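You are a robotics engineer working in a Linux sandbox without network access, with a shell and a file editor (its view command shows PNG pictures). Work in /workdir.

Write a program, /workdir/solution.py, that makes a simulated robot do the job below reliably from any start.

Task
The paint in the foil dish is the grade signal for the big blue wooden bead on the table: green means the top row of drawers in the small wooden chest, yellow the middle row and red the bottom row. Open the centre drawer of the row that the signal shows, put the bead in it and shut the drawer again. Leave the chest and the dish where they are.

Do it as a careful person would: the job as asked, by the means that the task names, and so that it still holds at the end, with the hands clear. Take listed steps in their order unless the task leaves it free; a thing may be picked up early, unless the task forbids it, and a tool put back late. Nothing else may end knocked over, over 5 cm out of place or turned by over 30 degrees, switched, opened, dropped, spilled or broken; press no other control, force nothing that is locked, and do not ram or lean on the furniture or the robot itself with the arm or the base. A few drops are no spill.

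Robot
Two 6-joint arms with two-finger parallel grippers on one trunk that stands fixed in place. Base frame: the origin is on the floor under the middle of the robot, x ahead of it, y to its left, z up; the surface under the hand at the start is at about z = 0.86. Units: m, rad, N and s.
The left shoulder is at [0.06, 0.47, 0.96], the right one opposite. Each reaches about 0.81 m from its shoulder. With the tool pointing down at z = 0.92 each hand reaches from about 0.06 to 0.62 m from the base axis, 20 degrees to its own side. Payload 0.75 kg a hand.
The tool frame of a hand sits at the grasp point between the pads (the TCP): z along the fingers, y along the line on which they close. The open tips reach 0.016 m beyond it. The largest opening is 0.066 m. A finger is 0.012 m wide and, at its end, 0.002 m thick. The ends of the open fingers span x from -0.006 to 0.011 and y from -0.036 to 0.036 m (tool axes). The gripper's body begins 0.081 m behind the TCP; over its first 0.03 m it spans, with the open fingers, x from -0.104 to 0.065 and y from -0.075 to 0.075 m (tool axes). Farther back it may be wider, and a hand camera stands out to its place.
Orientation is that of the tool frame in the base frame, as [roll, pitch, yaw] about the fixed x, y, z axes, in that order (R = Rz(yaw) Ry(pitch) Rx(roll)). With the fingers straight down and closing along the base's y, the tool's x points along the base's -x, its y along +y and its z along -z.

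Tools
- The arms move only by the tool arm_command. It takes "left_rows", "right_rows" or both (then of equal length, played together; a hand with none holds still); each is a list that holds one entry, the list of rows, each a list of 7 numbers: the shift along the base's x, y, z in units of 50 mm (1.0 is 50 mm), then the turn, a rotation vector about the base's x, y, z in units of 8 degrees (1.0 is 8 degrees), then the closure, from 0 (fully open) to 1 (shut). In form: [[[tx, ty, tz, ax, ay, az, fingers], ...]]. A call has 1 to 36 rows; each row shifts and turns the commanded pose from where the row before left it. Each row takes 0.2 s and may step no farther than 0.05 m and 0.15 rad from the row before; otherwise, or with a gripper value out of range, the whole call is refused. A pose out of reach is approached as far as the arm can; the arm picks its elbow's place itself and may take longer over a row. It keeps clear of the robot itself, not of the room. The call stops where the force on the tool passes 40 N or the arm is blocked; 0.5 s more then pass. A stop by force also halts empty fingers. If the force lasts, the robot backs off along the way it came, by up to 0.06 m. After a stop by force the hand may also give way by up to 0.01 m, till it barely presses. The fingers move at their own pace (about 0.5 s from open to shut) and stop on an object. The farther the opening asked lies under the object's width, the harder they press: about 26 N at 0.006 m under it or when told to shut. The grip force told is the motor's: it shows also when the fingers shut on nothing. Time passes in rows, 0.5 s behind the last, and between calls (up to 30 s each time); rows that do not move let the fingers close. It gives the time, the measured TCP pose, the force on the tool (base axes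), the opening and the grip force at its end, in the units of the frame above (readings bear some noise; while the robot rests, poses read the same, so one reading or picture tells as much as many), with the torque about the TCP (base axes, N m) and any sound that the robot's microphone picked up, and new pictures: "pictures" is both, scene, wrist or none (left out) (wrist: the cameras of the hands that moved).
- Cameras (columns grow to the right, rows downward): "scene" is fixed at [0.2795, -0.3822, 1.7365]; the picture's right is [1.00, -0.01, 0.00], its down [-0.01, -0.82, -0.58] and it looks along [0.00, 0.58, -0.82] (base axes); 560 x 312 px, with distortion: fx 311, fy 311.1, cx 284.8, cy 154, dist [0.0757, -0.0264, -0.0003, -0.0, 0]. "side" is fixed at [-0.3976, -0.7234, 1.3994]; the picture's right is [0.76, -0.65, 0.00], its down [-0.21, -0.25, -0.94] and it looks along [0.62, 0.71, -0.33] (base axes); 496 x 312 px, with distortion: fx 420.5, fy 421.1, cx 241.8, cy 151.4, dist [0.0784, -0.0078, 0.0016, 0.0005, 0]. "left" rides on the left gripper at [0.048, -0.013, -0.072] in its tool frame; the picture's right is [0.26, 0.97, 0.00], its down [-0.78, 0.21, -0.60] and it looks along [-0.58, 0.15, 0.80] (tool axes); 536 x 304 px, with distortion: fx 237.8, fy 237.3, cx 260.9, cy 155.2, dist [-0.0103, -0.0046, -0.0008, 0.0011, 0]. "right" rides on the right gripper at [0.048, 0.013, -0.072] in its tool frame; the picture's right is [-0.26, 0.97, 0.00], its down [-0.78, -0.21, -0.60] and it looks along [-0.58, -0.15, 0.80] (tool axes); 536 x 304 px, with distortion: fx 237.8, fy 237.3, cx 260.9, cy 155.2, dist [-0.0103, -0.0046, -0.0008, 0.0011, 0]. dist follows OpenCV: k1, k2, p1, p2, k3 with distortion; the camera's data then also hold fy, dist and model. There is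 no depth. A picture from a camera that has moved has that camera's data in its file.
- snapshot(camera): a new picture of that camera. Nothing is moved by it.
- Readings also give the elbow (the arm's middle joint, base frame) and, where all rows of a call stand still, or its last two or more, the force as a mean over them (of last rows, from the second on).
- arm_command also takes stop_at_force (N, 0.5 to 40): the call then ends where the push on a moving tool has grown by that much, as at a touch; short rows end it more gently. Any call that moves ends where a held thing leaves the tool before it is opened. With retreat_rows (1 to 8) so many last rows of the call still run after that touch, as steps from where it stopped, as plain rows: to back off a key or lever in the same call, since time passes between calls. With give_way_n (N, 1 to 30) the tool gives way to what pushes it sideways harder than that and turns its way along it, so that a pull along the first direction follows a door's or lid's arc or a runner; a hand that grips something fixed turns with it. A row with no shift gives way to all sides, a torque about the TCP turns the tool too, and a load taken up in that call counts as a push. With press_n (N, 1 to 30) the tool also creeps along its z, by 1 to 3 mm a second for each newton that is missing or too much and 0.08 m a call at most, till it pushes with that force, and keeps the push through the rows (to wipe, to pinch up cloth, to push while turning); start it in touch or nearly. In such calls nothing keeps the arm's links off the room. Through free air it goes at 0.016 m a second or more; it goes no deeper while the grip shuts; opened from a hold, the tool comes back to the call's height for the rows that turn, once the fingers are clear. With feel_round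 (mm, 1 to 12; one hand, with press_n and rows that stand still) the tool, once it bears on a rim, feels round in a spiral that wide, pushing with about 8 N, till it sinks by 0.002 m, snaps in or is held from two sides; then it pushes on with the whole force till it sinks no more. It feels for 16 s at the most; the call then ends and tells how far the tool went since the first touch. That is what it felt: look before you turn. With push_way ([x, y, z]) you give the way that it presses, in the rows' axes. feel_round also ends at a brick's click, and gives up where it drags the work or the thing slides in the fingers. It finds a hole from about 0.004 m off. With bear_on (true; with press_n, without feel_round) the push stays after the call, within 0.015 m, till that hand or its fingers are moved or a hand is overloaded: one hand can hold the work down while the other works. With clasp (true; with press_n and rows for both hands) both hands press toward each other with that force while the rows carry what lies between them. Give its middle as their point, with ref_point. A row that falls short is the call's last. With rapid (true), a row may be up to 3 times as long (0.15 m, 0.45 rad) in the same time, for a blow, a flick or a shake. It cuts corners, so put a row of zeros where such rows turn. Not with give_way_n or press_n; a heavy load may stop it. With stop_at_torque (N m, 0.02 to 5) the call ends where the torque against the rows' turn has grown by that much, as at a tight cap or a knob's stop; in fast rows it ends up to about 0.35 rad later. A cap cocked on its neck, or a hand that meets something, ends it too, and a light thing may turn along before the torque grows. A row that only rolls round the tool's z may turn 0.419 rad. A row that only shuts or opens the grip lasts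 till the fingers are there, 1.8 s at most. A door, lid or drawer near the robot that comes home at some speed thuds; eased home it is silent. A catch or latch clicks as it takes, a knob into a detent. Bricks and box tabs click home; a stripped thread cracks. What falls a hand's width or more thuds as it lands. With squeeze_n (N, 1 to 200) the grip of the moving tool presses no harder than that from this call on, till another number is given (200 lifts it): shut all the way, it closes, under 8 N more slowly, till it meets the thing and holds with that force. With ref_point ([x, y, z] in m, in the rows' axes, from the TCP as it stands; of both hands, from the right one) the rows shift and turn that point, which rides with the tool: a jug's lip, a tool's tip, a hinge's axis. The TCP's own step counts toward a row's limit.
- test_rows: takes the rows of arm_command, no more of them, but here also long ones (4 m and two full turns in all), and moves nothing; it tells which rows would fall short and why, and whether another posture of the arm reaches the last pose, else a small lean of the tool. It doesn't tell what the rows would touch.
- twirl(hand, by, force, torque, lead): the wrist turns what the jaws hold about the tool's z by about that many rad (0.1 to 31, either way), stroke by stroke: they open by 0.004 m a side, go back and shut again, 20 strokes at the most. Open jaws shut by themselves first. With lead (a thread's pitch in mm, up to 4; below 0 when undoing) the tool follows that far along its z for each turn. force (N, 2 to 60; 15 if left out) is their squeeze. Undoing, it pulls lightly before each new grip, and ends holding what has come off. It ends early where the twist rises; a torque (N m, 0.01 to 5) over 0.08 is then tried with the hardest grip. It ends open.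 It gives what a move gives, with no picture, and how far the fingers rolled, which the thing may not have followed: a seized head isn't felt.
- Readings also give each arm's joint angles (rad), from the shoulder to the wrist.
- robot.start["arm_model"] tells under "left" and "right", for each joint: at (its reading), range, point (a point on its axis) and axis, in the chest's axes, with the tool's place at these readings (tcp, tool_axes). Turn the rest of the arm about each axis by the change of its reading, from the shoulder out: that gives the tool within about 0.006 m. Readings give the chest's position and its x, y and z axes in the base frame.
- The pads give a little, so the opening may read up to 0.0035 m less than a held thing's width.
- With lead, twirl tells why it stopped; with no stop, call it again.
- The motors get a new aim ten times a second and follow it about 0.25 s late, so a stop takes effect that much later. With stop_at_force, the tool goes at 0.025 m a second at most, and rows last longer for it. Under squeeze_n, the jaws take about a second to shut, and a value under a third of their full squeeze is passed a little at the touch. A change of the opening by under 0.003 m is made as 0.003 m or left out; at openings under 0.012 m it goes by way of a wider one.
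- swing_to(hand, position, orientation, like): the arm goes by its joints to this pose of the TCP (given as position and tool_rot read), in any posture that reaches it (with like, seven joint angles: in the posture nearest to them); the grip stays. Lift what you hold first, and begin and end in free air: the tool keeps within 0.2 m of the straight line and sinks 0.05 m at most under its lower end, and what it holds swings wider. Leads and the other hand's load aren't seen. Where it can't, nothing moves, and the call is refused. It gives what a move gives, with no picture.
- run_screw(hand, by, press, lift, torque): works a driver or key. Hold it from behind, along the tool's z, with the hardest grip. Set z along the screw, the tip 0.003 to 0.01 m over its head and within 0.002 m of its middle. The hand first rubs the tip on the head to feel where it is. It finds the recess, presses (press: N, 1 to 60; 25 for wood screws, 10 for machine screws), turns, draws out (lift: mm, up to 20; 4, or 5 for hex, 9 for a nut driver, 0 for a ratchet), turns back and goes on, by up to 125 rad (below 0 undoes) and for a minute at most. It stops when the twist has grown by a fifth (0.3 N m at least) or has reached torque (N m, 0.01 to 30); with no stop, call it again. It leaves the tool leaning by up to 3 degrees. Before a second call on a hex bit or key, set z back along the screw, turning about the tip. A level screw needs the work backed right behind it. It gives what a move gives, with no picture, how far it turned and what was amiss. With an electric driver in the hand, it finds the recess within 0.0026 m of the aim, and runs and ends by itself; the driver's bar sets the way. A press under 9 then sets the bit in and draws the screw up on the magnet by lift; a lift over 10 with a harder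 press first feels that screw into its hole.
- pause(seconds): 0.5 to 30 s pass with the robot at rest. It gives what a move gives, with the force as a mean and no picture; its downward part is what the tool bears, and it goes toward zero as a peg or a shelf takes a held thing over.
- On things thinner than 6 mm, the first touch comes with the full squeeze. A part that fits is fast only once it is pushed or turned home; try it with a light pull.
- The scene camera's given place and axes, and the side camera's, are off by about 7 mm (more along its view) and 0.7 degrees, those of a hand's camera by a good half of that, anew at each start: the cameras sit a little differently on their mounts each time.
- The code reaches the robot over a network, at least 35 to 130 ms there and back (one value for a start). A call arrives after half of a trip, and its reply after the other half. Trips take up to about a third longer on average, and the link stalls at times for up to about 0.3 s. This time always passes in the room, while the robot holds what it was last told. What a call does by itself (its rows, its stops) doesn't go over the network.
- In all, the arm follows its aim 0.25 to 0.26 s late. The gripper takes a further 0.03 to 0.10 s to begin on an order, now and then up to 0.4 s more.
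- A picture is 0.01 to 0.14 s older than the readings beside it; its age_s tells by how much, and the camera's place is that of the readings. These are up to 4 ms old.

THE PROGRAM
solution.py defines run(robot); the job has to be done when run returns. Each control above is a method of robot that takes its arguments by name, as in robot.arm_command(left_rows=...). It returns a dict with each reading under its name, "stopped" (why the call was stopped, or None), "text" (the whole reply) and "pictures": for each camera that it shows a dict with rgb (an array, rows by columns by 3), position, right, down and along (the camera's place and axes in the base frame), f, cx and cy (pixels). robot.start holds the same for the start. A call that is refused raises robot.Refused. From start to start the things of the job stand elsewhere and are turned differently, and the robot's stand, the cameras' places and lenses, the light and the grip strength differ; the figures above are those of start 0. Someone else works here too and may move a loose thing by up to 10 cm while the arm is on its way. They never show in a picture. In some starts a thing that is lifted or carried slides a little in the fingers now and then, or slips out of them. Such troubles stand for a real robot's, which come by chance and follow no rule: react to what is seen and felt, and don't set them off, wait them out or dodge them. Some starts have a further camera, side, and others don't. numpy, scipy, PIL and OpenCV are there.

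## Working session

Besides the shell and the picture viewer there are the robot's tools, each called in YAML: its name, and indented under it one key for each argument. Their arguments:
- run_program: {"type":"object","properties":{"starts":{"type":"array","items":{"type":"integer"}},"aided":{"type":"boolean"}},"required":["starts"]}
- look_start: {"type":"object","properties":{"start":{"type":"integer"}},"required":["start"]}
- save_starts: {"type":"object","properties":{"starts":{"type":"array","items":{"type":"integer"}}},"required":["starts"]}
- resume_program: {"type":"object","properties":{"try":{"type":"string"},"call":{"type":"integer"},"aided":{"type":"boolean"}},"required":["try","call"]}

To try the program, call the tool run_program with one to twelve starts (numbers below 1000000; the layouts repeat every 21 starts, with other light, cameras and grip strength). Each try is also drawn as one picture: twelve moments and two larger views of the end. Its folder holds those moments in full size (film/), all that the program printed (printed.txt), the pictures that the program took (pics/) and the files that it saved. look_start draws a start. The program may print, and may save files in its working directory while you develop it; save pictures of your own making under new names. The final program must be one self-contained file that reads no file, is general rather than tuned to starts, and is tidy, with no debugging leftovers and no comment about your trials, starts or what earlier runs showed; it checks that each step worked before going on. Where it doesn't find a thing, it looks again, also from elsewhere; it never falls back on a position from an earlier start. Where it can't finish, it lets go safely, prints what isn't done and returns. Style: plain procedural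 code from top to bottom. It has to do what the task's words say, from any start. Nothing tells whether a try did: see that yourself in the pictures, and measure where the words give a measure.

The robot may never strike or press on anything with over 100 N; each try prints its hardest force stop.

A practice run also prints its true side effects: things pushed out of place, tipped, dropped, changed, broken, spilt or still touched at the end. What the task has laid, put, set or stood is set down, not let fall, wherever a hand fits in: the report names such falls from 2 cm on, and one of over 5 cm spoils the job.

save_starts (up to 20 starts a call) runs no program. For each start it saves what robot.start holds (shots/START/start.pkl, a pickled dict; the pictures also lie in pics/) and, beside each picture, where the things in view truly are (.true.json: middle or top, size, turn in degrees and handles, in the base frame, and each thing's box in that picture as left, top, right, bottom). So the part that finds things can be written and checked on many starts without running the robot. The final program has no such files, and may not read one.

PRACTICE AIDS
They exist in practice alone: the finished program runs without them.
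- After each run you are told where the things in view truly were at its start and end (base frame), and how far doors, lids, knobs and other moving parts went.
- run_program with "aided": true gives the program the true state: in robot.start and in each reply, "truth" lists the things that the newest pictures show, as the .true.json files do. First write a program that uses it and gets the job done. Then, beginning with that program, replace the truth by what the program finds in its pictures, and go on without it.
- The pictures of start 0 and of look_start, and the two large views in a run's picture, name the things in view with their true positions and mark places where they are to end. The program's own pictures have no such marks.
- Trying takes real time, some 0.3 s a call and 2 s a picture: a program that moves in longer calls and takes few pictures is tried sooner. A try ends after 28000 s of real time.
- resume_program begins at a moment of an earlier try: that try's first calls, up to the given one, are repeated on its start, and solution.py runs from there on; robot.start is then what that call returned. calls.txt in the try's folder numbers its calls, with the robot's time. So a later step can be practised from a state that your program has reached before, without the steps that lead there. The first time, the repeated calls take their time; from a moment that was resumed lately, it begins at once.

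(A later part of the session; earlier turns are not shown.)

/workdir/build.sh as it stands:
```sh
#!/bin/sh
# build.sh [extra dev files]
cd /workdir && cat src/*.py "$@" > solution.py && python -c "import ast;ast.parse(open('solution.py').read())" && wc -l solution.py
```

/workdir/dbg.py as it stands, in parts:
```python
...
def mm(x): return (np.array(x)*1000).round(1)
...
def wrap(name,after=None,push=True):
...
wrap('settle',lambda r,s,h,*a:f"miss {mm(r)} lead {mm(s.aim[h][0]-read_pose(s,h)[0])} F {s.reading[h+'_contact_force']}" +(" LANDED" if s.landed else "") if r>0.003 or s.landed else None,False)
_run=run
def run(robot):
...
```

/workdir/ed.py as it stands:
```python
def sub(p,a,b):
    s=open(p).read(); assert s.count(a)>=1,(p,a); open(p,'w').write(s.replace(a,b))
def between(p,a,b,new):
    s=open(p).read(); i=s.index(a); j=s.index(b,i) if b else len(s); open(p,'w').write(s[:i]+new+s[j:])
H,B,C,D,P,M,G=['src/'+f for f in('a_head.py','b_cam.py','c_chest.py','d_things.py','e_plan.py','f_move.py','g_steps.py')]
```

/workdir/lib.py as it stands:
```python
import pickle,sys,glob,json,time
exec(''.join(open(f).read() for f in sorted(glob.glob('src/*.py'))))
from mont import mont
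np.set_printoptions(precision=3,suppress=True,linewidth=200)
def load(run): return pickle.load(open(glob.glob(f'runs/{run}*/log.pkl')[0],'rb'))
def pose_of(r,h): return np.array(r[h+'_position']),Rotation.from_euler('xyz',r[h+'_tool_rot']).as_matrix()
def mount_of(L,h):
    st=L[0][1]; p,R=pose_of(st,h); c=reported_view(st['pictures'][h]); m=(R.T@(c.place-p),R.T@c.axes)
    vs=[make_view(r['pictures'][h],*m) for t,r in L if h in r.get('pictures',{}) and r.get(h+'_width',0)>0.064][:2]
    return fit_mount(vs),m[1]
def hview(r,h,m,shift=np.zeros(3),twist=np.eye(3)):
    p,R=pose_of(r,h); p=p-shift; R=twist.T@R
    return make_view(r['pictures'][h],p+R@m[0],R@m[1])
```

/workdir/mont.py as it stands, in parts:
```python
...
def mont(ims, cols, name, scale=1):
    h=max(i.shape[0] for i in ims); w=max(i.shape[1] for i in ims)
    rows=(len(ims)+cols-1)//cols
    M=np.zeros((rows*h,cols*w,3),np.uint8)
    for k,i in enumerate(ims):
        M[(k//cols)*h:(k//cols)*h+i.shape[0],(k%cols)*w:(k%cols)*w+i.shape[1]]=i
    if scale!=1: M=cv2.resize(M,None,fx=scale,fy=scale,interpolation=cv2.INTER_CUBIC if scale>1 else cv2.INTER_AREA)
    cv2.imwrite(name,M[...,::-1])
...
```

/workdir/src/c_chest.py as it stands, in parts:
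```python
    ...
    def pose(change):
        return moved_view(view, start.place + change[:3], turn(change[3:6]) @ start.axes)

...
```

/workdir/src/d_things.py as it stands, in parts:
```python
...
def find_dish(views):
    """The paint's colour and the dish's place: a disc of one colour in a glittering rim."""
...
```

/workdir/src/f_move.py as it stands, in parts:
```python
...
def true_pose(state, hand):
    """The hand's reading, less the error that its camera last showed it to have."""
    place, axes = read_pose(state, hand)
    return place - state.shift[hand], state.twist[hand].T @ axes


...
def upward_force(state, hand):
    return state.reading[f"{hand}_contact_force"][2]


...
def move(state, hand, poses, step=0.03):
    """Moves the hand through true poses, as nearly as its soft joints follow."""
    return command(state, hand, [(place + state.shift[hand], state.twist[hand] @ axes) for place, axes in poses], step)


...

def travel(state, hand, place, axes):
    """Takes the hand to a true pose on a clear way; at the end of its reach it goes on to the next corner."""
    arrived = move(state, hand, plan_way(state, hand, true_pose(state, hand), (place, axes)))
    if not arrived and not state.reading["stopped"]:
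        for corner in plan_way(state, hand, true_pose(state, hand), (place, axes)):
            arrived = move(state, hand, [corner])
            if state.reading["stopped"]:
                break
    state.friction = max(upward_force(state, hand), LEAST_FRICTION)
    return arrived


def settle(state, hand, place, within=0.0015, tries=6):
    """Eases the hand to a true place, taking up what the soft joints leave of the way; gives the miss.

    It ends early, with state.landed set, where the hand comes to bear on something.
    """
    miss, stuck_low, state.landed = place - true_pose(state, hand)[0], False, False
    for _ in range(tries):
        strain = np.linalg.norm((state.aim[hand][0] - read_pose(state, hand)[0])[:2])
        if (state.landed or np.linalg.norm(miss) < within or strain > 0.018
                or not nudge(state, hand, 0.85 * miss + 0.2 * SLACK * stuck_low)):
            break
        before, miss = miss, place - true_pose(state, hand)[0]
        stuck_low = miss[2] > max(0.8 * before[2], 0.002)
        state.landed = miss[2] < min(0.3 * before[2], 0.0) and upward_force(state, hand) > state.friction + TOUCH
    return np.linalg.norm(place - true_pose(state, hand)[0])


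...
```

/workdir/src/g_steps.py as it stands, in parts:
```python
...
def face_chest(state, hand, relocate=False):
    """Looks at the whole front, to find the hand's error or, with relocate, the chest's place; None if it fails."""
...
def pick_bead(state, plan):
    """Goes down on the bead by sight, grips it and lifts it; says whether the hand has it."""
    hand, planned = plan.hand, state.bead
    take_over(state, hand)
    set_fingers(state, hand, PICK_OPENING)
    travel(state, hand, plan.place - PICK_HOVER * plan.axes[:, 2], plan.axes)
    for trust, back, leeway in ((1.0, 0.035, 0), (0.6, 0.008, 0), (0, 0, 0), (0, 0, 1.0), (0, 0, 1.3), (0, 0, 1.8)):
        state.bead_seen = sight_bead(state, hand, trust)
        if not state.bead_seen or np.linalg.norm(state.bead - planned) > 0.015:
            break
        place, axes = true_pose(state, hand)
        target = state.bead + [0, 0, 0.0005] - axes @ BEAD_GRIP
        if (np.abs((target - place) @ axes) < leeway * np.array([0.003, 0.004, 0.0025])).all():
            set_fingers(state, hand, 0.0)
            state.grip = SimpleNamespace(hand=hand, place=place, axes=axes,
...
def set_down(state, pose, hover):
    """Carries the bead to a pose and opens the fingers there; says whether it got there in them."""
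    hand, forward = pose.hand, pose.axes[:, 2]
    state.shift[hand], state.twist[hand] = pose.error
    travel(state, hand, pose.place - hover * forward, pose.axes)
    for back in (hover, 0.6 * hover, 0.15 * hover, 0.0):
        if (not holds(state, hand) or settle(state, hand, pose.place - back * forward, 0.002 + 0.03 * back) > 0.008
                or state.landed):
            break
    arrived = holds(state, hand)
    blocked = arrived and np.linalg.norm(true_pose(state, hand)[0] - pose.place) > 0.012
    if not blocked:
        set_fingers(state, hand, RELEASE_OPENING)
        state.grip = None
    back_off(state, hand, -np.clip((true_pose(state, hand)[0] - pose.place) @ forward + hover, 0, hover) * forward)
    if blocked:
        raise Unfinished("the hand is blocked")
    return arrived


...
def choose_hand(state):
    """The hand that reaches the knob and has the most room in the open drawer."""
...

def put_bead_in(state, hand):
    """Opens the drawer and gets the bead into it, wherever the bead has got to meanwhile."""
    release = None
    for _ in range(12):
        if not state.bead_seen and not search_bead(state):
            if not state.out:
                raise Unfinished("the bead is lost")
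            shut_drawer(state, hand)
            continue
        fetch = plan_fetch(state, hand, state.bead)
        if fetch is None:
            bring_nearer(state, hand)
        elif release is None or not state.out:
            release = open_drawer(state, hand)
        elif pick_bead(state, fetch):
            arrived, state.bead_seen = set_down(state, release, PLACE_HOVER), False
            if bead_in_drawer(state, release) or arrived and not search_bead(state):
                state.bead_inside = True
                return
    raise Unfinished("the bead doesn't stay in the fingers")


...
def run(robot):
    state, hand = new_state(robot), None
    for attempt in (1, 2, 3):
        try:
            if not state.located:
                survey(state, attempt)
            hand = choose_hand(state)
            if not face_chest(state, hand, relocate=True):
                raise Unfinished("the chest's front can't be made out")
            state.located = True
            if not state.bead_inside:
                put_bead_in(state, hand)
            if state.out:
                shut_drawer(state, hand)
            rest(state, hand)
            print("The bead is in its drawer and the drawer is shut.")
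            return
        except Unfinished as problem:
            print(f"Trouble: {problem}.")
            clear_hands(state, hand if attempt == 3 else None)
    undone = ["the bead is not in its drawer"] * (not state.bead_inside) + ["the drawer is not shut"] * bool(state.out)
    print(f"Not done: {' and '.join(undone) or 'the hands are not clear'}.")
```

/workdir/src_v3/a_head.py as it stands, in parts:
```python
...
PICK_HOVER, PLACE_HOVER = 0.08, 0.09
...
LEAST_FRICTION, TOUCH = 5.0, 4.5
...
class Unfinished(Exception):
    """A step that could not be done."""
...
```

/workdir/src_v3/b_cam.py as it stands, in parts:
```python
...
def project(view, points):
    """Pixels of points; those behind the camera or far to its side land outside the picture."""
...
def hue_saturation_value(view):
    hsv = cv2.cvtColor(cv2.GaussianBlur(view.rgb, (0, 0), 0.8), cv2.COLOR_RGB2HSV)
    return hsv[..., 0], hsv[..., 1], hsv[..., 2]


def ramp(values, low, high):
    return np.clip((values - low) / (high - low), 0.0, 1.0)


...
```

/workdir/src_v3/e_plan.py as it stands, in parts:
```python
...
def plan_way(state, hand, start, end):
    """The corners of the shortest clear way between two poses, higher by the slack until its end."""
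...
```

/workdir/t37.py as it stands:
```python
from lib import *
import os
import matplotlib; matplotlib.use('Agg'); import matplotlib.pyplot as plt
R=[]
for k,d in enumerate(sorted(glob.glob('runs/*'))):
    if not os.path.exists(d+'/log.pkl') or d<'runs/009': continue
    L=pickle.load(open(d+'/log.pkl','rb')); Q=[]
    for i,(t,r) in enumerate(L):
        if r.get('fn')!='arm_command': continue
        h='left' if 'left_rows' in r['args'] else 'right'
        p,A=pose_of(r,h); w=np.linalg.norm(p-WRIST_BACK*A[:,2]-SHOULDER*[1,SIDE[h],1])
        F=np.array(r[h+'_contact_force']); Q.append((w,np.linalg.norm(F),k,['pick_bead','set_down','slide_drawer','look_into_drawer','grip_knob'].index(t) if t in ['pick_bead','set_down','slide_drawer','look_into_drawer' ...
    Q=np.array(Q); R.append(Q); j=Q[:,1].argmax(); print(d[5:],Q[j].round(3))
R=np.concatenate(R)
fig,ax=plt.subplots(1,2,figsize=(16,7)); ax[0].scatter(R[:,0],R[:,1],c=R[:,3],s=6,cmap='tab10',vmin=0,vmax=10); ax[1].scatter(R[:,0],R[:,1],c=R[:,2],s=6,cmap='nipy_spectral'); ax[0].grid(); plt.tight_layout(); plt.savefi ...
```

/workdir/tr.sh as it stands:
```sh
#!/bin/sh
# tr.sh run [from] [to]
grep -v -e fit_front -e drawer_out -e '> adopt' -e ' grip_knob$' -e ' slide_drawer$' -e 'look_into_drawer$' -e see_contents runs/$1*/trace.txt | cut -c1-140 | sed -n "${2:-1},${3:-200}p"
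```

```bash
cd /workdir; sed -i -e '/matplotlib/d' -e '/^fig,ax/d' t37.py; cat >> t37.py <<'E'
for lo in np.arange(0.40,0.61,0.01):
    s=R[(R[:,0]>=lo)&(R[:,0]<lo+0.01)]
    if len(s): print(round(lo,2),len(s),np.percentile(s[:,1],[50,90,100]).round(1),np.bincount(s[:,3].astype(int),minlength=6))
E
python t37.py
```

```text
009_start10 [ 0.572 31.72  14.     0.   ]
009_start11 [ 0.574 29.016 15.     0.   ]
009_start4 [ 0.556 26.848 16.     1.   ]
009_start8 [ 0.589 34.715 17.     0.   ]
010_start12 [ 0.578 30.519 18.     0.   ]
010_start13 [ 0.582 32.899 19.     0.   ]
010_start14 [ 0.581 32.706 20.     3.   ]
010_start15 [ 0.582 30.068 21.     0.   ]
010_start16 [ 0.57  28.692 22.     1.   ]
010_start17 [ 0.581 34.498 23.     0.   ]
011_start13 [ 0.585 33.655 24.     0.   ]
011_start18 [ 0.584 31.936 25.     0.   ]
011_start19 [ 0.598 30.947 26.     3.   ]
011_start20 [ 0.59 33.02 27.    0.  ]
012_start22 [ 0.568 26.25  28.     3.   ]
012_start23 [ 0.578 28.606 29.     0.   ]
012_start24 [ 0.583 26.842 30.     0.   ]
013_start25 [ 0.569 34.758 31.     2.   ]
013_start26 [ 0.573 30.966 32.     0.   ]
013_start27 [ 0.589 27.552 33.     1.   ]
013_start28 [ 0.556 28.3   34.     0.   ]
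014_start25 [ 0.562 24.602 35.     5.   ]
014_start26 [ 0.57 31.15 36.    0.  ]
014_start28 [ 0.576 27.721 37.     3.   ]
016_start26 [ 0.573 29.895 39.     0.   ]
016_start29 [ 0.586 31.056 40.     1.   ]
016_start31 [ 0.58  34.036 41.     0.   ]
017_start32 [ 0.575 30.006 42.     0.   ]
017_start33 [ 0.581 30.662 43.     0.   ]
018_start34 [ 0.444 19.045 44.     5.   ]
018_start35 [ 0.582 36.758 45.     1.   ]
0.4 19 [16.1 27.4 27.6] [13  5  0  1  0  0]
0.41 48 [10.3 16.3 20.3] [ 7 26  0  0  4 11]
0.42 119 [12.8 14.7 17.4] [20 10  0  0  0 89]
0.43 135 [12.4 16.5 18.4] [15 10  0  0 19 91]
0.44 480 [12.3 15.3 21.9] [ 31  11  11   0 146 281]
0.45 311 [14.4 17.5 21.3] [ 12  13 103   2 130  51]
0.46 235 [14.9 18.2 21.4] [  2   8 117   2  66  40]
0.47 325 [15.6 18.7 22.9] [  0   2  70   4  57 192]
0.48 191 [17.4 21.6 28.4] [ 0  1 90  0 59 41]
0.49 218 [18.6 23.6 29.6] [  1   1 114   6  84  12]
0.5 65 [18.5 26.8 29.5] [18  1 24  0  6 16]
0.51 47 [15.8 22.6 27.1] [21  5  8  0  6  7]
0.52 87 [20.7 23.8 26. ] [15  2  0  3  2 65]
0.53 151 [10.8 23.  25.9] [50  4  0  4  3 90]
0.54 373 [ 7.5 26.  30. ] [221  21   1  85   2  43]
0.55 453 [14.6 26.8 29.9] [212  81   1  51   0 108]
0.56 271 [19.6 28.6 34.8] [100  82   7  51   0  31]
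0.57 303 [25.3 30.5 34. ] [152  55   1  50   0  45]
0.58 140 [27.5 32.7 36.8] [55 30  0 38  2 15]
0.59 22 [21.8 34.4 35.8] [8 5 0 7 0 2]
0.6 145 [ 5.9 19.7 32.2] [60  0  0  2  4 79]
```

```bash
cd /workdir; python - <<'E'
from ed import *
between(M,'def travel(','def settle(','''def travel(state, hand, place, axes):
    """Takes the hand to a true pose on a clear way, planned anew once if it is cut short; says whether it got near."""
    if not move(state, hand, plan_way(state, hand, true_pose(state, hand), (place, axes))):
        for corner in plan_way(state, hand, true_pose(state, hand), (place, axes)):
            move(state, hand, [corner])
            if state.reading["stopped"]:
                break
    state.friction = max(upward_force(state, hand), LEAST_FRICTION)
    return np.linalg.norm(true_pose(state, hand)[0] - place) < 0.04


''')
sub(G,'''    travel(state, hand, plan.place - PICK_HOVER * plan.axes[:, 2], plan.axes)
''','''    if not travel(state, hand, plan.place - PICK_HOVER * plan.axes[:, 2], plan.axes):
        raise Unfinished("the hand doesn't get over the bead")
''')
sub(G,'''    travel(state, hand, pose.place - hover * forward, pose.axes)
''','''    if not travel(state, hand, pose.place - hover * forward, pose.axes):
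        raise Unfinished("the hand doesn't get there with the bead")
''')
sub('dbg.py',"_run=run","wrap('travel',lambda r,s,h,p,a:(f'{r} {mm(true_pose(s,h)[0]-p)}' if np.linalg.norm(true_pose(s,h)[0]-p)>0.02 else None),False)\n_run=run")
E
./build.sh dbg.py
```

```text
1324 solution.py
```

run_program:
  starts: [34,21,30,36,37,38]
  aided: true

```text
start 34: the program ran to its end; ended at 166 s after 91 calls; force stops 0; side effects: none; picture: runs/019_start34/film.png
truly, at the start (base frame, m): blanks drawer middle [0.535, 0.04, 0.949], slid to 0.0 (shut 0.0, open 0.11); big bead middle [0.34, -0.16, 0.868], turned 180.0 degrees; badges drawer middle [0.535, -0.084, 1.013], slid to 0.0 (shut 0.0, open 0.11); beads drawer middle [0.535, 0.04, 1.013], slid to 0.0 (shut 0.0, open 0.11); pegs drawer middle [0.535, -0.084, 0.949], slid to 0.0 (shut 0.0, open 0.11); small wooden chest middle [0.54, 0.04, 0.959], turned 180.0 degrees; erasers drawer middle [0.535, -0.084, 0.885], slid to 0.0 (shut 0.0, open 0.11); foil dish middle [0.35, -0.34, 0.872], turned 180.0 degrees; pictures drawer middle [0.535, 0.164, 1.013], slid to 0.0 (shut 0.0, open 0.11); spools drawer middle [0.535, 0.04, 0.885], slid to 0.0 (shut 0.0, open 0.11); glue stick cap middle [0.54, -0.32, 0.943], turned -90.0 degrees; flower painting middle [0.555, 0.32, 0.86], turned -169.0 degrees; buttons drawer middle [0.535, 0.164, 0.949], slid to 0.0 (shut 0.0, open 0.11); blunt pencil middle [0.558, -0.223, 0.864], turned -91.0 degrees; blunt pencil middle [0.578, -0.191, 0.864], turned -97.0 degrees; glue stick middle [0.54, -0.32, 0.904], turned -90.0 degrees
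truly, at the end (base frame, m): blanks drawer middle [0.535, 0.04, 0.949], slid to 0.0 (shut 0.0, open 0.11); big bead middle [0.534, 0.041, 0.943], turned -131.0 degrees; foil dish middle [0.35, -0.34, 0.872], turned 180.0 degrees; glue stick cap middle [0.54, -0.32, 0.943], turned -90.0 degrees; rubber stamp middle [0.54, -0.42, 0.899], turned -102.0 degrees; glue stick middle [0.54, -0.32, 0.904], turned -90.0 degrees; pictures drawer middle [0.535, 0.164, 1.013], slid to 0.0 (shut 0.0, open 0.11); buttons drawer middle [0.535, 0.164, 0.949], slid to 0.0 (shut 0.0, open 0.11); flower painting middle [0.555, 0.32, 0.86], turned -169.0 degrees
truly, parts that move: blanks drawer slides from 0 (shut) to 110 (open) mm: 0 at the start, 0 to 103 on the way, 0 at the end; badges drawer slides from 0 (shut) to 110 (open) mm: 0 at the start, 0 to 0 on the way, 0 at the end; beads drawer slides from 0 (shut) to 110 (open) mm: 0 at the start, 0 to 0 on the way, 0 at the end; pegs drawer slides from 0 (shut) to 110 (open) mm: 0 at the start, 0 to 0 on the way, 0 at the end; erasers drawer slides from 0 (shut) to 110 (open) mm: 0 at the start, 0 to 0 on the way, 0 at the end; pictures drawer slides from 0 (shut) to 110 (open) mm: 0 at the start, 0 to 0 on the way, 0 at the end; spools drawer slides from 0 (shut) to 110 (open) mm: 0 at the start, 0 to 0 on the way, 0 at the end; buttons drawer slides from 0 (shut) to 110 (open) mm: 0 at the start, 0 to 0 on the way, 0 at the end
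The paint is yellow.
The bead is in its drawer and the drawer is shut.
calls 92 time 166.1 cpu 41

start 21: the program ran to its end; ended at 152 s after 91 calls; force stops 0; side effects: none; picture: runs/019_start21/film.png
truly, at the start (base frame, m): blanks drawer middle [0.535, 0.04, 0.949], slid to 0.0 (shut 0.0, open 0.11); big bead middle [0.34, -0.16, 0.868], turned 180.0 degrees; badges drawer middle [0.535, -0.084, 1.013], slid to 0.0 (shut 0.0, open 0.11); beads drawer middle [0.535, 0.04, 1.013], slid to 0.0 (shut 0.0, open 0.11); pegs drawer middle [0.535, -0.084, 0.949], slid to 0.0 (shut 0.0, open 0.11); foil dish middle [0.35, -0.34, 0.872], turned 180.0 degrees; small wooden chest middle [0.54, 0.04, 0.959], turned 180.0 degrees; erasers drawer middle [0.535, -0.084, 0.885], slid to 0.0 (shut 0.0, open 0.11); glue stick cap middle [0.54, -0.32, 0.943], turned -90.0 degrees; pictures drawer middle [0.535, 0.164, 1.013], slid to 0.0 (shut 0.0, open 0.11); spools drawer middle [0.535, 0.04, 0.885], slid to 0.0 (shut 0.0, open 0.11); flower painting middle [0.555, 0.32, 0.86], turned -169.0 degrees; blunt pencil middle [0.558, -0.223, 0.864], turned -91.0 degrees; glue stick middle [0.54, -0.32, 0.904], turned -90.0 degrees; blunt pencil middle [0.578, -0.191, 0.864], turned -97.0 degrees; buttons drawer middle [0.535, 0.164, 0.949], slid to 0.0 (shut 0.0, open 0.11)
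truly, at the end (base frame, m): blanks drawer middle [0.536, 0.042, 0.949], slid to 0.0 (shut 0.0, open 0.11); big bead middle [0.546, 0.071, 0.945], turned -174.0 degrees; foil dish middle [0.35, -0.34, 0.872], turned 180.0 degrees; glue stick cap middle [0.54, -0.32, 0.943], turned -90.0 degrees; rubber stamp middle [0.54, -0.42, 0.899], turned -102.0 degrees; glue stick middle [0.54, -0.32, 0.904], turned -90.0 degrees; pictures drawer middle [0.537, 0.166, 1.013], slid to 0.0 (shut 0.0, open 0.11); buttons drawer middle [0.537, 0.166, 0.949], slid to 0.0 (shut 0.0, open 0.11); flower painting middle [0.555, 0.32, 0.86], turned -169.0 degrees; wooden plaque middle [0.56, -0.54, 0.864], turned 180.0 degrees
truly, parts that move: blanks drawer slides from 0 (shut) to 110 (open) mm: 0 at the start, 0 to 103.4 on the way, 0 at the end; badges drawer slides from 0 (shut) to 110 (open) mm: 0 at the start, 0 to 0 on the way, 0 at the end; beads drawer slides from 0 (shut) to 110 (open) mm: 0 at the start, 0 to 0 on the way, 0 at the end; pegs drawer slides from 0 (shut) to 110 (open) mm: 0 at the start, 0 to 0 on the way, 0 at the end; erasers drawer slides from 0 (shut) to 110 (open) mm: 0 at the start, 0 to 0 on the way, 0 at the end; pictures drawer slides from 0 (shut) to 110 (open) mm: 0 at the start, 0 to 0 on the way, 0 at the end; spools drawer slides from 0 (shut) to 110 (open) mm: 0 at the start, 0 to 0 on the way, 0 at the end; buttons drawer slides from 0 (shut) to 110 (open) mm: 0 at the start, 0 to 0 on the way, 0 at the end
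The paint is yellow.
The bead is in its drawer and the drawer is shut.
calls 92 time 151.7 cpu 29

start 30: the program ran to its end; ended at 167 s after 88 calls; force stops 0; side effects: none; picture: runs/019_start30/film.png
truly, at the start (base frame, m): blanks drawer middle [0.535, 0.04, 0.949], slid to 0.0 (shut 0.0, open 0.11); big bead middle [0.34, -0.16, 0.868], turned 180.0 degrees; badges drawer middle [0.535, -0.084, 1.013], slid to 0.0 (shut 0.0, open 0.11); beads drawer middle [0.535, 0.04, 1.013], slid to 0.0 (shut 0.0, open 0.11); pegs drawer middle [0.535, -0.084, 0.949], slid to 0.0 (shut 0.0, open 0.11); small wooden chest middle [0.54, 0.04, 0.959], turned 180.0 degrees; foil dish middle [0.35, -0.34, 0.872], turned 180.0 degrees; erasers drawer middle [0.535, -0.084, 0.885], slid to 0.0 (shut 0.0, open 0.11); pictures drawer middle [0.535, 0.164, 1.013], slid to 0.0 (shut 0.0, open 0.11); glue stick cap middle [0.54, -0.32, 0.943], turned -90.0 degrees; spools drawer middle [0.535, 0.04, 0.885], slid to 0.0 (shut 0.0, open 0.11); flower painting middle [0.555, 0.32, 0.86], turned -169.0 degrees; blunt pencil middle [0.558, -0.223, 0.864], turned -91.0 degrees; glue stick middle [0.54, -0.32, 0.904], turned -90.0 degrees; buttons drawer middle [0.535, 0.164, 0.949], slid to 0.0 (shut 0.0, open 0.11); blunt pencil middle [0.578, -0.191, 0.864], turned -97.0 degrees
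truly, at the end (base frame, m): blanks drawer middle [0.535, 0.039, 0.949], slid to 0.0 (shut 0.0, open 0.11); big bead middle [0.538, 0.04, 0.943], turned -130.0 degrees; foil dish middle [0.35, -0.34, 0.872], turned 180.0 degrees; glue stick cap middle [0.54, -0.32, 0.943], turned -90.0 degrees; rubber stamp middle [0.54, -0.42, 0.899], turned -102.0 degrees; pictures drawer middle [0.535, 0.163, 1.013], slid to 0.0 (shut 0.0, open 0.11); glue stick middle [0.54, -0.32, 0.904], turned -90.0 degrees; buttons drawer middle [0.535, 0.163, 0.949], slid to 0.0 (shut 0.0, open 0.11); flower painting middle [0.555, 0.32, 0.86], turned -169.0 degrees
truly, parts that move: blanks drawer slides from 0 (shut) to 110 (open) mm: 0 at the start, 0 to 102.3 on the way, 0 at the end; badges drawer slides from 0 (shut) to 110 (open) mm: 0 at the start, 0 to 0 on the way, 0 at the end; beads drawer slides from 0 (shut) to 110 (open) mm: 0 at the start, 0 to 0 on the way, 0 at the end; pegs drawer slides from 0 (shut) to 110 (open) mm: 0 at the start, 0 to 0 on the way, 0 at the end; erasers drawer slides from 0 (shut) to 110 (open) mm: 0 at the start, 0 to 0 on the way, 0 at the end; pictures drawer slides from 0 (shut) to 110 (open) mm: 0 at the start, 0 to 0 on the way, 0 at the end; spools drawer slides from 0 (shut) to 110 (open) mm: 0 at the start, 0 to 0 on the way, 0 at the end; buttons drawer slides from 0 (shut) to 110 (open) mm: 0 at the start, 0 to 0 on the way, 0 at the end
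The paint is yellow.
The bead is in its drawer and the drawer is shut.
calls 89 time 166.8 cpu 47

start 36: the program ran to its end; ended at 162 s after 84 calls; force stops 0; side effects: none; picture: runs/019_start36/film.png
truly, at the start (base frame, m): blanks drawer middle [0.535, 0.04, 0.949], slid to 0.0 (shut 0.0, open 0.11); big bead middle [0.34, -0.16, 0.868], turned 180.0 degrees; badges drawer middle [0.535, -0.084, 1.013], slid to 0.0 (shut 0.0, open 0.11); beads drawer middle [0.535, 0.04, 1.013], slid to 0.0 (shut 0.0, open 0.11); pictures drawer middle [0.535, 0.164, 1.013], slid to 0.0 (shut 0.0, open 0.11); pegs drawer middle [0.535, -0.084, 0.949], slid to 0.0 (shut 0.0, open 0.11); buttons drawer middle [0.535, 0.164, 0.949], slid to 0.0 (shut 0.0, open 0.11); small wooden chest middle [0.54, 0.04, 0.959], turned 180.0 degrees; erasers drawer middle [0.535, -0.084, 0.885], slid to 0.0 (shut 0.0, open 0.11); spools drawer middle [0.535, 0.04, 0.885], slid to 0.0 (shut 0.0, open 0.11); corks drawer middle [0.535, 0.164, 0.885], slid to 0.0 (shut 0.0, open 0.11); foil dish middle [0.35, -0.34, 0.872], turned 180.0 degrees; glue stick cap middle [0.54, -0.32, 0.943], turned -90.0 degrees; blunt pencil middle [0.558, -0.223, 0.864], turned -91.0 degrees; blunt pencil middle [0.578, -0.191, 0.864], turned -97.0 degrees; glue stick middle [0.54, -0.32, 0.904], turned -90.0 degrees
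truly, at the end (base frame, m): blanks drawer middle [0.535, 0.039, 0.949], slid to 0.0 (shut 0.0, open 0.11); big bead middle [0.536, 0.039, 0.943], turned -130.0 degrees; foil dish middle [0.35, -0.34, 0.872], turned 180.0 degrees; glue stick cap middle [0.54, -0.32, 0.943], turned -90.0 degrees; rubber stamp middle [0.54, -0.42, 0.899], turned -102.0 degrees; glue stick middle [0.54, -0.32, 0.904], turned -90.0 degrees; pictures drawer middle [0.535, 0.163, 1.013], slid to 0.0 (shut 0.0, open 0.11); buttons drawer middle [0.535, 0.163, 0.949], slid to 0.0 (shut 0.0, open 0.11); flower painting middle [0.555, 0.32, 0.86], turned -169.0 degrees; wooden plaque middle [0.56, -0.54, 0.864], turned 180.0 degrees
truly, parts that move: blanks drawer slides from 0 (shut) to 110 (open) mm: 0 at the start, 0 to 103.1 on the way, 0 at the end; badges drawer slides from 0 (shut) to 110 (open) mm: 0 at the start, 0 to 0 on the way, 0 at the end; beads drawer slides from 0 (shut) to 110 (open) mm: 0 at the start, 0 to 0 on the way, 0 at the end; pictures drawer slides from 0 (shut) to 110 (open) mm: 0 at the start, 0 to 0 on the way, 0 at the end; pegs drawer slides from 0 (shut) to 110 (open) mm: 0 at the start, 0 to 0 on the way, 0 at the end; buttons drawer slides from 0 (shut) to 110 (open) mm: 0 at the start, 0 to 0 on the way, 0 at the end; erasers drawer slides from 0 (shut) to 110 (open) mm: 0 at the start, 0 to 0 on the way, 0 at the end; spools drawer slides from 0 (shut) to 110 (open) mm: 0 at the start, 0 to 0 on the way, 0 at the end
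The paint is yellow.
The bead is in its drawer and the drawer is shut.
calls 85 time 161.9 cpu 45

start 37: the program ran to its end; ended at 167 s after 89 calls; force stops 0; side effects: none; picture: runs/019_start37/film.png
truly, at the start (base frame, m): blanks drawer middle [0.535, 0.04, 0.949], slid to 0.0 (shut 0.0, open 0.11); big bead middle [0.34, -0.16, 0.868], turned 180.0 degrees; pictures drawer middle [0.535, 0.164, 1.013], slid to 0.0 (shut 0.0, open 0.11); badges drawer middle [0.535, -0.084, 1.013], slid to 0.0 (shut 0.0, open 0.11); beads drawer middle [0.535, 0.04, 1.013], slid to 0.0 (shut 0.0, open 0.11); buttons drawer middle [0.535, 0.164, 0.949], slid to 0.0 (shut 0.0, open 0.11); pegs drawer middle [0.535, -0.084, 0.949], slid to 0.0 (shut 0.0, open 0.11); small wooden chest middle [0.54, 0.04, 0.959], turned 180.0 degrees; foil dish middle [0.35, -0.34, 0.872], turned 180.0 degrees; corks drawer middle [0.535, 0.164, 0.885], slid to 0.0 (shut 0.0, open 0.11); erasers drawer middle [0.535, -0.084, 0.885], slid to 0.0 (shut 0.0, open 0.11); spools drawer middle [0.535, 0.04, 0.885], slid to 0.0 (shut 0.0, open 0.11); glue stick cap middle [0.54, -0.32, 0.943], turned -90.0 degrees; glue stick middle [0.54, -0.32, 0.904], turned -90.0 degrees; blunt pencil middle [0.558, -0.223, 0.864], turned -91.0 degrees; blunt pencil middle [0.578, -0.191, 0.864], turned -97.0 degrees
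truly, at the end (base frame, m): blanks drawer middle [0.536, 0.039, 0.949], slid to 0.0 (shut 0.0, open 0.11); big bead middle [0.541, 0.036, 0.943], turned -133.0 degrees; foil dish middle [0.35, -0.34, 0.872], turned 180.0 degrees; glue stick cap middle [0.54, -0.32, 0.943], turned -90.0 degrees; rubber stamp middle [0.54, -0.42, 0.899], turned -102.0 degrees; glue stick middle [0.54, -0.32, 0.904], turned -90.0 degrees; pictures drawer middle [0.535, 0.163, 1.013], slid to 0.0 (shut 0.0, open 0.11); buttons drawer middle [0.535, 0.163, 0.949], slid to 0.0 (shut 0.0, open 0.11)
truly, parts that move: blanks drawer slides from 0 (shut) to 110 (open) mm: 0 at the start, 0 to 104.8 on the way, 0 at the end; pictures drawer slides from 0 (shut) to 110 (open) mm: 0 at the start, 0 to 0 on the way, 0 at the end; badges drawer slides from 0 (shut) to 110 (open) mm: 0 at the start, 0 to 0 on the way, 0 at the end; beads drawer slides from 0 (shut) to 110 (open) mm: 0 at the start, 0 to 0 on the way, 0 at the end; buttons drawer slides from 0 (shut) to 110 (open) mm: 0 at the start, 0 to 0 on the way, 0 at the end; pegs drawer slides from 0 (shut) to 110 (open) mm: 0 at the start, 0 to 0 on the way, 0 at the end; corks drawer slides from 0 (shut) to 110 (open) mm: 0 at the start, 0 to 0 on the way, 0 at the end; erasers drawer slides from 0 (shut) to 110 (open) mm: 0 at the start, 0 to 0 on the way, 0 at the end
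The paint is yellow.
The bead is in its drawer and the drawer is shut.
calls 90 time 166.7 cpu 45

start 38: the program ran to its end; ended at 187 s after 107 calls; force stops 0; side effects: none; picture: runs/019_start38/film.png
truly, at the start (base frame, m): blanks drawer middle [0.535, 0.04, 0.949], slid to 0.0 (shut 0.0, open 0.11); big bead middle [0.34, -0.16, 0.868], turned -180.0 degrees; badges drawer middle [0.535, -0.084, 1.013], slid to 0.0 (shut 0.0, open 0.11); pegs drawer middle [0.535, -0.084, 0.949], slid to 0.0 (shut 0.0, open 0.11); beads drawer middle [0.535, 0.04, 1.013], slid to 0.0 (shut 0.0, open 0.11); foil dish middle [0.35, -0.34, 0.872], turned -180.0 degrees; small wooden chest middle [0.54, 0.04, 0.959], turned -180.0 degrees; erasers drawer middle [0.535, -0.084, 0.885], slid to 0.0 (shut 0.0, open 0.11); glue stick cap middle [0.54, -0.32, 0.943], turned -90.0 degrees; pictures drawer middle [0.535, 0.164, 1.013], slid to 0.0 (shut 0.0, open 0.11); flower painting middle [0.555, 0.32, 0.86], turned -169.0 degrees; spools drawer middle [0.535, 0.04, 0.885], slid to 0.0 (shut 0.0, open 0.11); glue stick middle [0.54, -0.32, 0.904], turned -90.0 degrees; blunt pencil middle [0.558, -0.222, 0.864], turned -91.0 degrees; blunt pencil middle [0.578, -0.191, 0.864], turned -97.0 degrees; buttons drawer middle [0.535, 0.164, 0.949], slid to 0.0 (shut 0.0, open 0.11)
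truly, at the end (base frame, m): blanks drawer middle [0.535, 0.039, 0.949], slid to 0.0 (shut 0.0, open 0.11); big bead middle [0.562, 0.041, 0.945], turned -47.0 degrees; foil dish middle [0.35, -0.34, 0.872], turned -180.0 degrees; glue stick cap middle [0.54, -0.32, 0.943], turned -90.0 degrees; pictures drawer middle [0.535, 0.163, 1.013], slid to 0.0 (shut 0.0, open 0.11); rubber stamp middle [0.54, -0.42, 0.899], turned -102.0 degrees; glue stick middle [0.54, -0.32, 0.904], turned -90.0 degrees; buttons drawer middle [0.535, 0.163, 0.949], slid to 0.0 (shut 0.0, open 0.11); flower painting middle [0.555, 0.32, 0.86], turned -169.0 degrees; wooden plaque middle [0.56, -0.54, 0.864], turned -180.0 degrees
truly, parts that move: blanks drawer slides from 0 (shut) to 110 (open) mm: 0 at the start, 0 to 103.1 on the way, 0 at the end; badges drawer slides from 0 (shut) to 110 (open) mm: 0 at the start, 0 to 0 on the way, 0 at the end; pegs drawer slides from 0 (shut) to 110 (open) mm: 0 at the start, 0 to 0 on the way, 0 at the end; beads drawer slides from 0 (shut) to 110 (open) mm: 0 at the start, 0 to 0 on the way, 0 at the end; erasers drawer slides from 0 (shut) to 110 (open) mm: 0 at the start, 0 to 0 on the way, 0 at the end; pictures drawer slides from 0 (shut) to 110 (open) mm: 0 at the start, 0 to 0 on the way, 0 at the end; spools drawer slides from 0 (shut) to 110 (open) mm: 0 at the start, 0 to 0 on the way, 0 at the end; buttons drawer slides from 0 (shut) to 110 (open) mm: 0 at the start, 0 to 0 on the way, 0 at the end
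The paint is yellow.
The bead is in its drawer and the drawer is shut.
calls 108 time 186.9 cpu 49
```

```bash
cd /workdir; grep -h -e '> survey' -e '> travel' -e '!!' runs/019*/trace.txt | cut -c1-150; echo; ./tr.sh 019_start21 | grep -v settle_rep; echo; ./tr.sh 019_start38 18 75 | grep -v settle_rep
```

```text
 10 -> survey chest [455.9  18.3 860. ] 9.0 dish [ 348. -346.  870.] bead [ 339.3 -163.3  868. ]
 52   -> travel True [  1.3   1.3 -21.1]
 10 -> survey chest [465.1  43.9 860. ] -3.0 dish [ 356. -342.  870.] bead [ 346.  -160.7  868. ]
 52   -> travel True [ -0.5  -3.  -21.6]
 10 -> survey chest [475.4  27.8 860. ] -6.0 dish [ 356. -366.  870.] bead [ 347.4 -175.1  868. ]
 36   -> travel True [ -0.3  -4.  -21.8]
 10 -> survey chest [465.  30. 860.] 0.0 dish [ 328. -338.  870.] bead [ 325.  -163.3  868. ]
 10 -> survey chest [475.  30. 860.] 0.0 dish [ 352. -346.  870.] bead [ 346.9 -168.4  868. ]
 10 -> survey chest [455.1  46.1 860. ] 3.0 dish [ 356. -330.  870.] bead [ 340.  -148.8  868. ]
 34   -> travel True [  2.8  -1.7 -20.8]
 48   -> travel True [  1.5   1.  -23.2]
 80     -> travel True [  1.1  -4.9 -21.4]

  0 survey
 10 -> survey chest [455.9  18.3 860. ] 9.0 dish [ 348. -346.  870.] bead [ 339.3 -163.3  868. ]
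 10 -> plan_release left at [-44. -18.  86.] lean 24 toward -36 yaw -6 score 5.0
 10 -> plan_release right at [-40.   0.  86.] lean 24 toward 9 yaw 9 score 7.6
 10 face_chest
 12 -> face_chest chest [461.7  27.3 860. ] 0.1
 12 open_drawer
 20     -> grip_knob True w 0.0168 heading 0.0
 29   -> slide_drawer out 103.0
 33   -> plan_release right at [-28.8  18.   93. ] lean 28 toward 45 yaw 0 score 3.6
 37   -> plan_release right at [-28.8  18.   93. ] lean 28 toward 45 yaw 0 score 3.6
 37 pick_bead
 40   -> sight_bead True [ 336.3 -174.8  868. ] shiftz -5.4 in tool [  1.1 -11.1  98.8]
 43   -> sight_bead True [ 336.3 -174.   868. ] shiftz -1.1 in tool [ 3.2  0.6 41.9]
 46   -> sight_bead True [ 336.7 -174.3  868. ] shiftz -1.0 in tool [ 2.1  0.5 19.5]
 49   -> sight_bead True [ 336.8 -174.4  868. ] shiftz -1.0 in tool [2.1 0.1 9.8]
 51 -> pick_bead True w 0.0183 right at [-122.5 -190.6    8. ] lean 9 toward -20 yaw -20 score 29.3
 51 set_down
 52   -> travel True [  1.3   1.3 -21.1]
 57   -> settle miss 3.1 lead [-0.2 -0.3 13.3] F [14.8, 21.7, 9.6]
 65 -> set_down True
 65 bead_in_drawer
 68        TRUE big bead [442.  70. 945.] -174.0 60
 70 -> bead_in_drawer True
 70 shut_drawer
 78     -> grip_knob True w 0.0168 heading 0.2
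 88   -> slide_drawer out -0.6
 88   face_chest
 90        TRUE big bead [546.  71. 945.] -174.0 60
 90        TRUE small wooden chest [541.  42. 959.] 180.0 0
 90   -> face_chest chest [461.7  27.3 860. ] 0.2

 43   -> sight_bead True [ 327.1 -159.3  868. ] shiftz 4.1 in tool [ 1.7  2.4 89.8]
 46      TRUE big bead [289. -85. 868.] -179.0 0
 46   -> sight_bead False [ 327.1 -159.3  868. ] shiftz 4.1 in tool [ 3.7 -0.4 46. ]
 48   -> travel True [  1.5   1.  -23.2]
 49   -> sight_bead True [276.4 -85.3 868. ] shiftz 3.7 in tool [23.4  6.8 63.2]
 49 -> pick_bead False w 0.046 left at [-132.3 -200.4    8. ] lean 33 toward -50 yaw -50 score 21.9
 49 pick_bead
 51   -> sight_bead True [282.5 -85.6 868. ] shiftz -0.6 in tool [-2.7  2.9 92. ]
 54   -> sight_bead True [282.  -84.8 868. ] shiftz 0.5 in tool [ 3.5  1.  46.4]
 57   -> sight_bead True [281.6 -84.8 868. ] shiftz 0.4 in tool [ 2.9  0.4 19.2]
 59   -> sight_bead True [281.9 -84.4 868. ] shiftz 0.4 in tool [ 2.7  0.3 11.4]
 61 -> pick_bead True w 0.0188 left at [-182.3 -125.5    8. ] lean 12 toward -30 yaw -30 score 28.8
 61 set_down
 65   -> settle miss 3.5 lead [-1.2  4.2 15.7] F [13.2, -21.9, 9.9]
 73   -> settle miss 5.9 lead [1.8 1.4 2. ] F [-4.1, 6.0, 2.0]
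 78 -> set_down True
 78 bead_in_drawer
 80     -> travel True [  1.1  -4.9 -21.4]
 81        TRUE big bead [456.  41. 945.] -61.0 108
 83 -> bead_in_drawer True
 83 shut_drawer
 95     -> grip_knob True w 0.0169 heading 0.1
104   -> slide_drawer out -0.3
104   face_chest
106        TRUE big bead [562.  41. 945.] -47.0 121
106        TRUE small wooden chest [540.  39. 959.] -180.0 0
106   -> face_chest chest [458.7  40.2 860. ] 0.1
```

View /workdir/runs/019_start21/film.png

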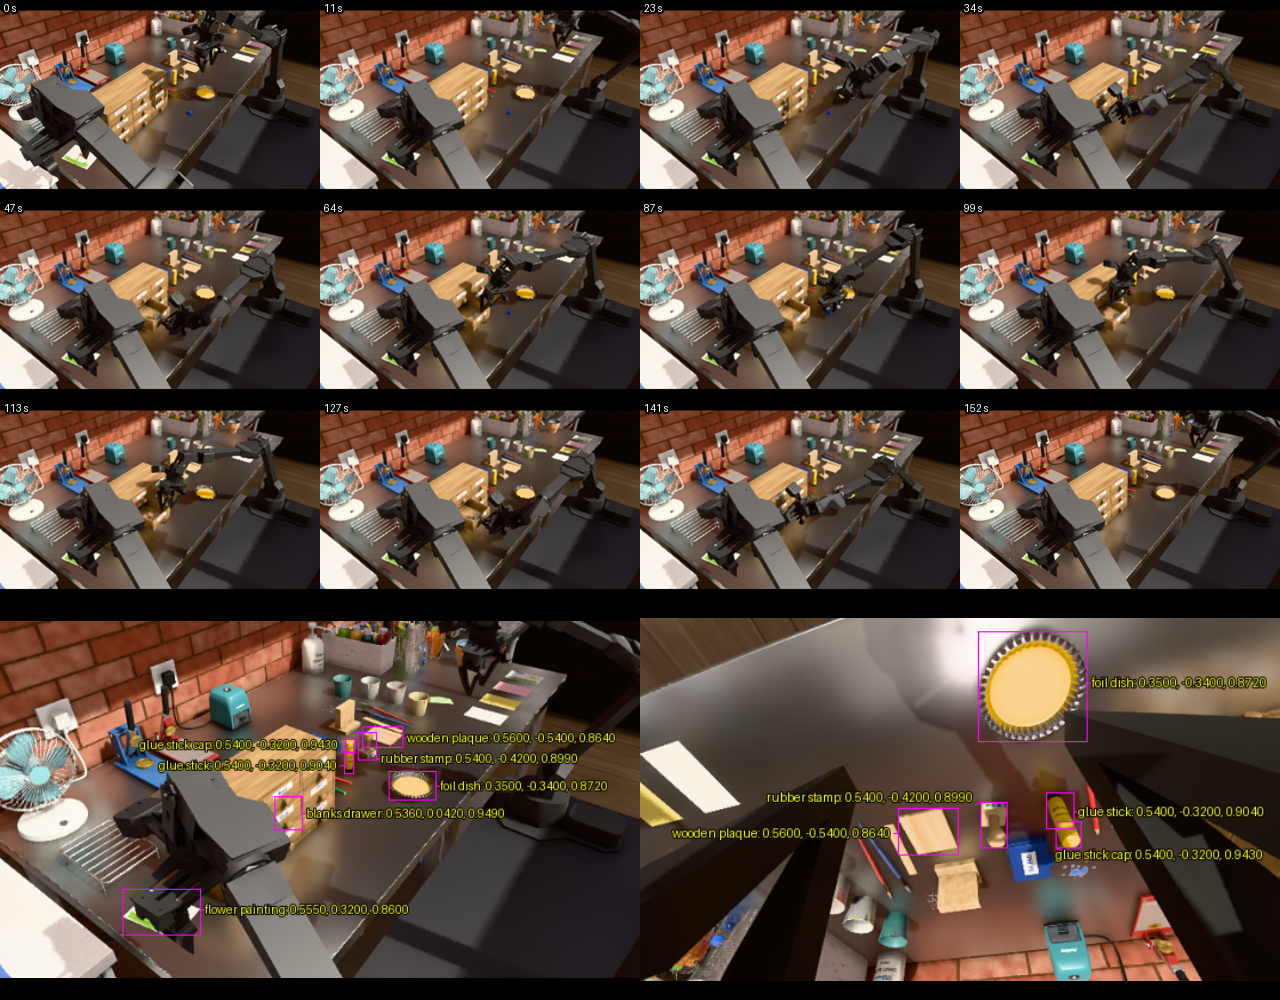

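```bash
cd /workdir; python - <<'E'
from ed import *
sub(G,'''def put_bead_in(''','''def locate_chest(state):
    """Places the chest exactly, from a look at its front, and gives the hand that is to work at it."""
    first = choose_hand(state)
    if face_chest(state, first, relocate=True):
        state.located, hand = True, choose_hand(state)
        if hand == first or face_chest(state, hand):
            return hand
    raise Unfinished("the chest's front can't be made out")


def put_bead_in(''')
sub(G,'''            hand = choose_hand(state)
            if not face_chest(state, hand, relocate=True):
                raise Unfinished("the chest's front can't be made out")
            state.located = True
''','''            hand = locate_chest(state)
''')
E
cat > t38.py <<'E'
from lib import *
S=pickle.load(open('survey2.pkl','rb'))
def recol(v,alb):
    rgb=v.rgb.astype(np.float32); w=SimpleNamespace(**{**vars(v),'rgb':rgb})
    if alb is None: return w
    t=np.linspace(0,2*np.pi,24); ring=project(w,np.array([0.35,-0.34,0.872])+0.085*np.c_[np.cos(t),np.sin(t),0*t])
    if (ring<-500).any(): return w
    m=np.zeros(rgb.shape[:2],np.uint8); cv2.fillPoly(m,[ring.astype(np.int32)],1)
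    h,s,val=hue_saturation_value(w)
    k=(m*ramp(np.abs(h-45),24,18)*ramp(s,0.15,0.3)*ramp(val,50,90))[...,None]
    lin=(rgb/255)**2.2; grey=rgb[(s<0.25)&(val>60)&(val<240)].mean(0); light=(grey/grey.max())**2.2
    spec=lin[...,2:]/light[2]; diff=np.clip(lin[...,:1]/light[0]-spec,0,None)/0.85
    new=np.clip((spec+diff*np.array(alb)**2.2)*light,0,1)**(1/2.2)*255
    w.rgb=(k*new+(1-k)*rgb).astype(np.float32); return w
ims=[]
names=[n for n in S if n.startswith('start')]
for col,alb in (('yellow',None),('red',(0.8,0.12,0.1)),('green',(0.15,0.55,0.2)),('green',(0.3,0.7,0.25))):
    res=[]
    for n in names:
        V=[recol(v,alb) for v in S[n].values()]
        r=find_dish(V); res.append(r and (r[0] if np.linalg.norm(r[1][:2]-[0.35,-0.34])<0.04 else 'far'+r[0]))
        if n=='start35':
            for v,k in zip(V,S[n]):
                c=project(v,np.array([0.35,-0.34,0.872])).astype(int)
                if 0<c[0]<v.rgb.shape[1] and 0<c[1]<v.rgb.shape[0]:
                    ims.append(cv2.resize(cv2.copyMakeBorder(v.rgb.astype(np.uint8),60,60,60,60,0)[c[1]:c[1]+120,c[0]:c[0]+120],None,fx=2,fy=2))
    print(col,sum(r==col for r in res),len(res),[(n,r) for n,r in zip(names,res) if r!=col])
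mont(ims,len(ims)//4,'v/t38.png')
E
python t38.py
```

```text
yellow 32 32 []
red 31 32 [('start17', 'farred')]
green 22 32 [('start5', None), ('start11', None), ('start13', None), ('start16', None), ('start17', None), ('start20', None), ('start23', None), ('start26', None), ('start27', None), ('start35', None)]
green 29 32 [('start16', None), ('start17', 'fargreen'), ('start20', None)]
```

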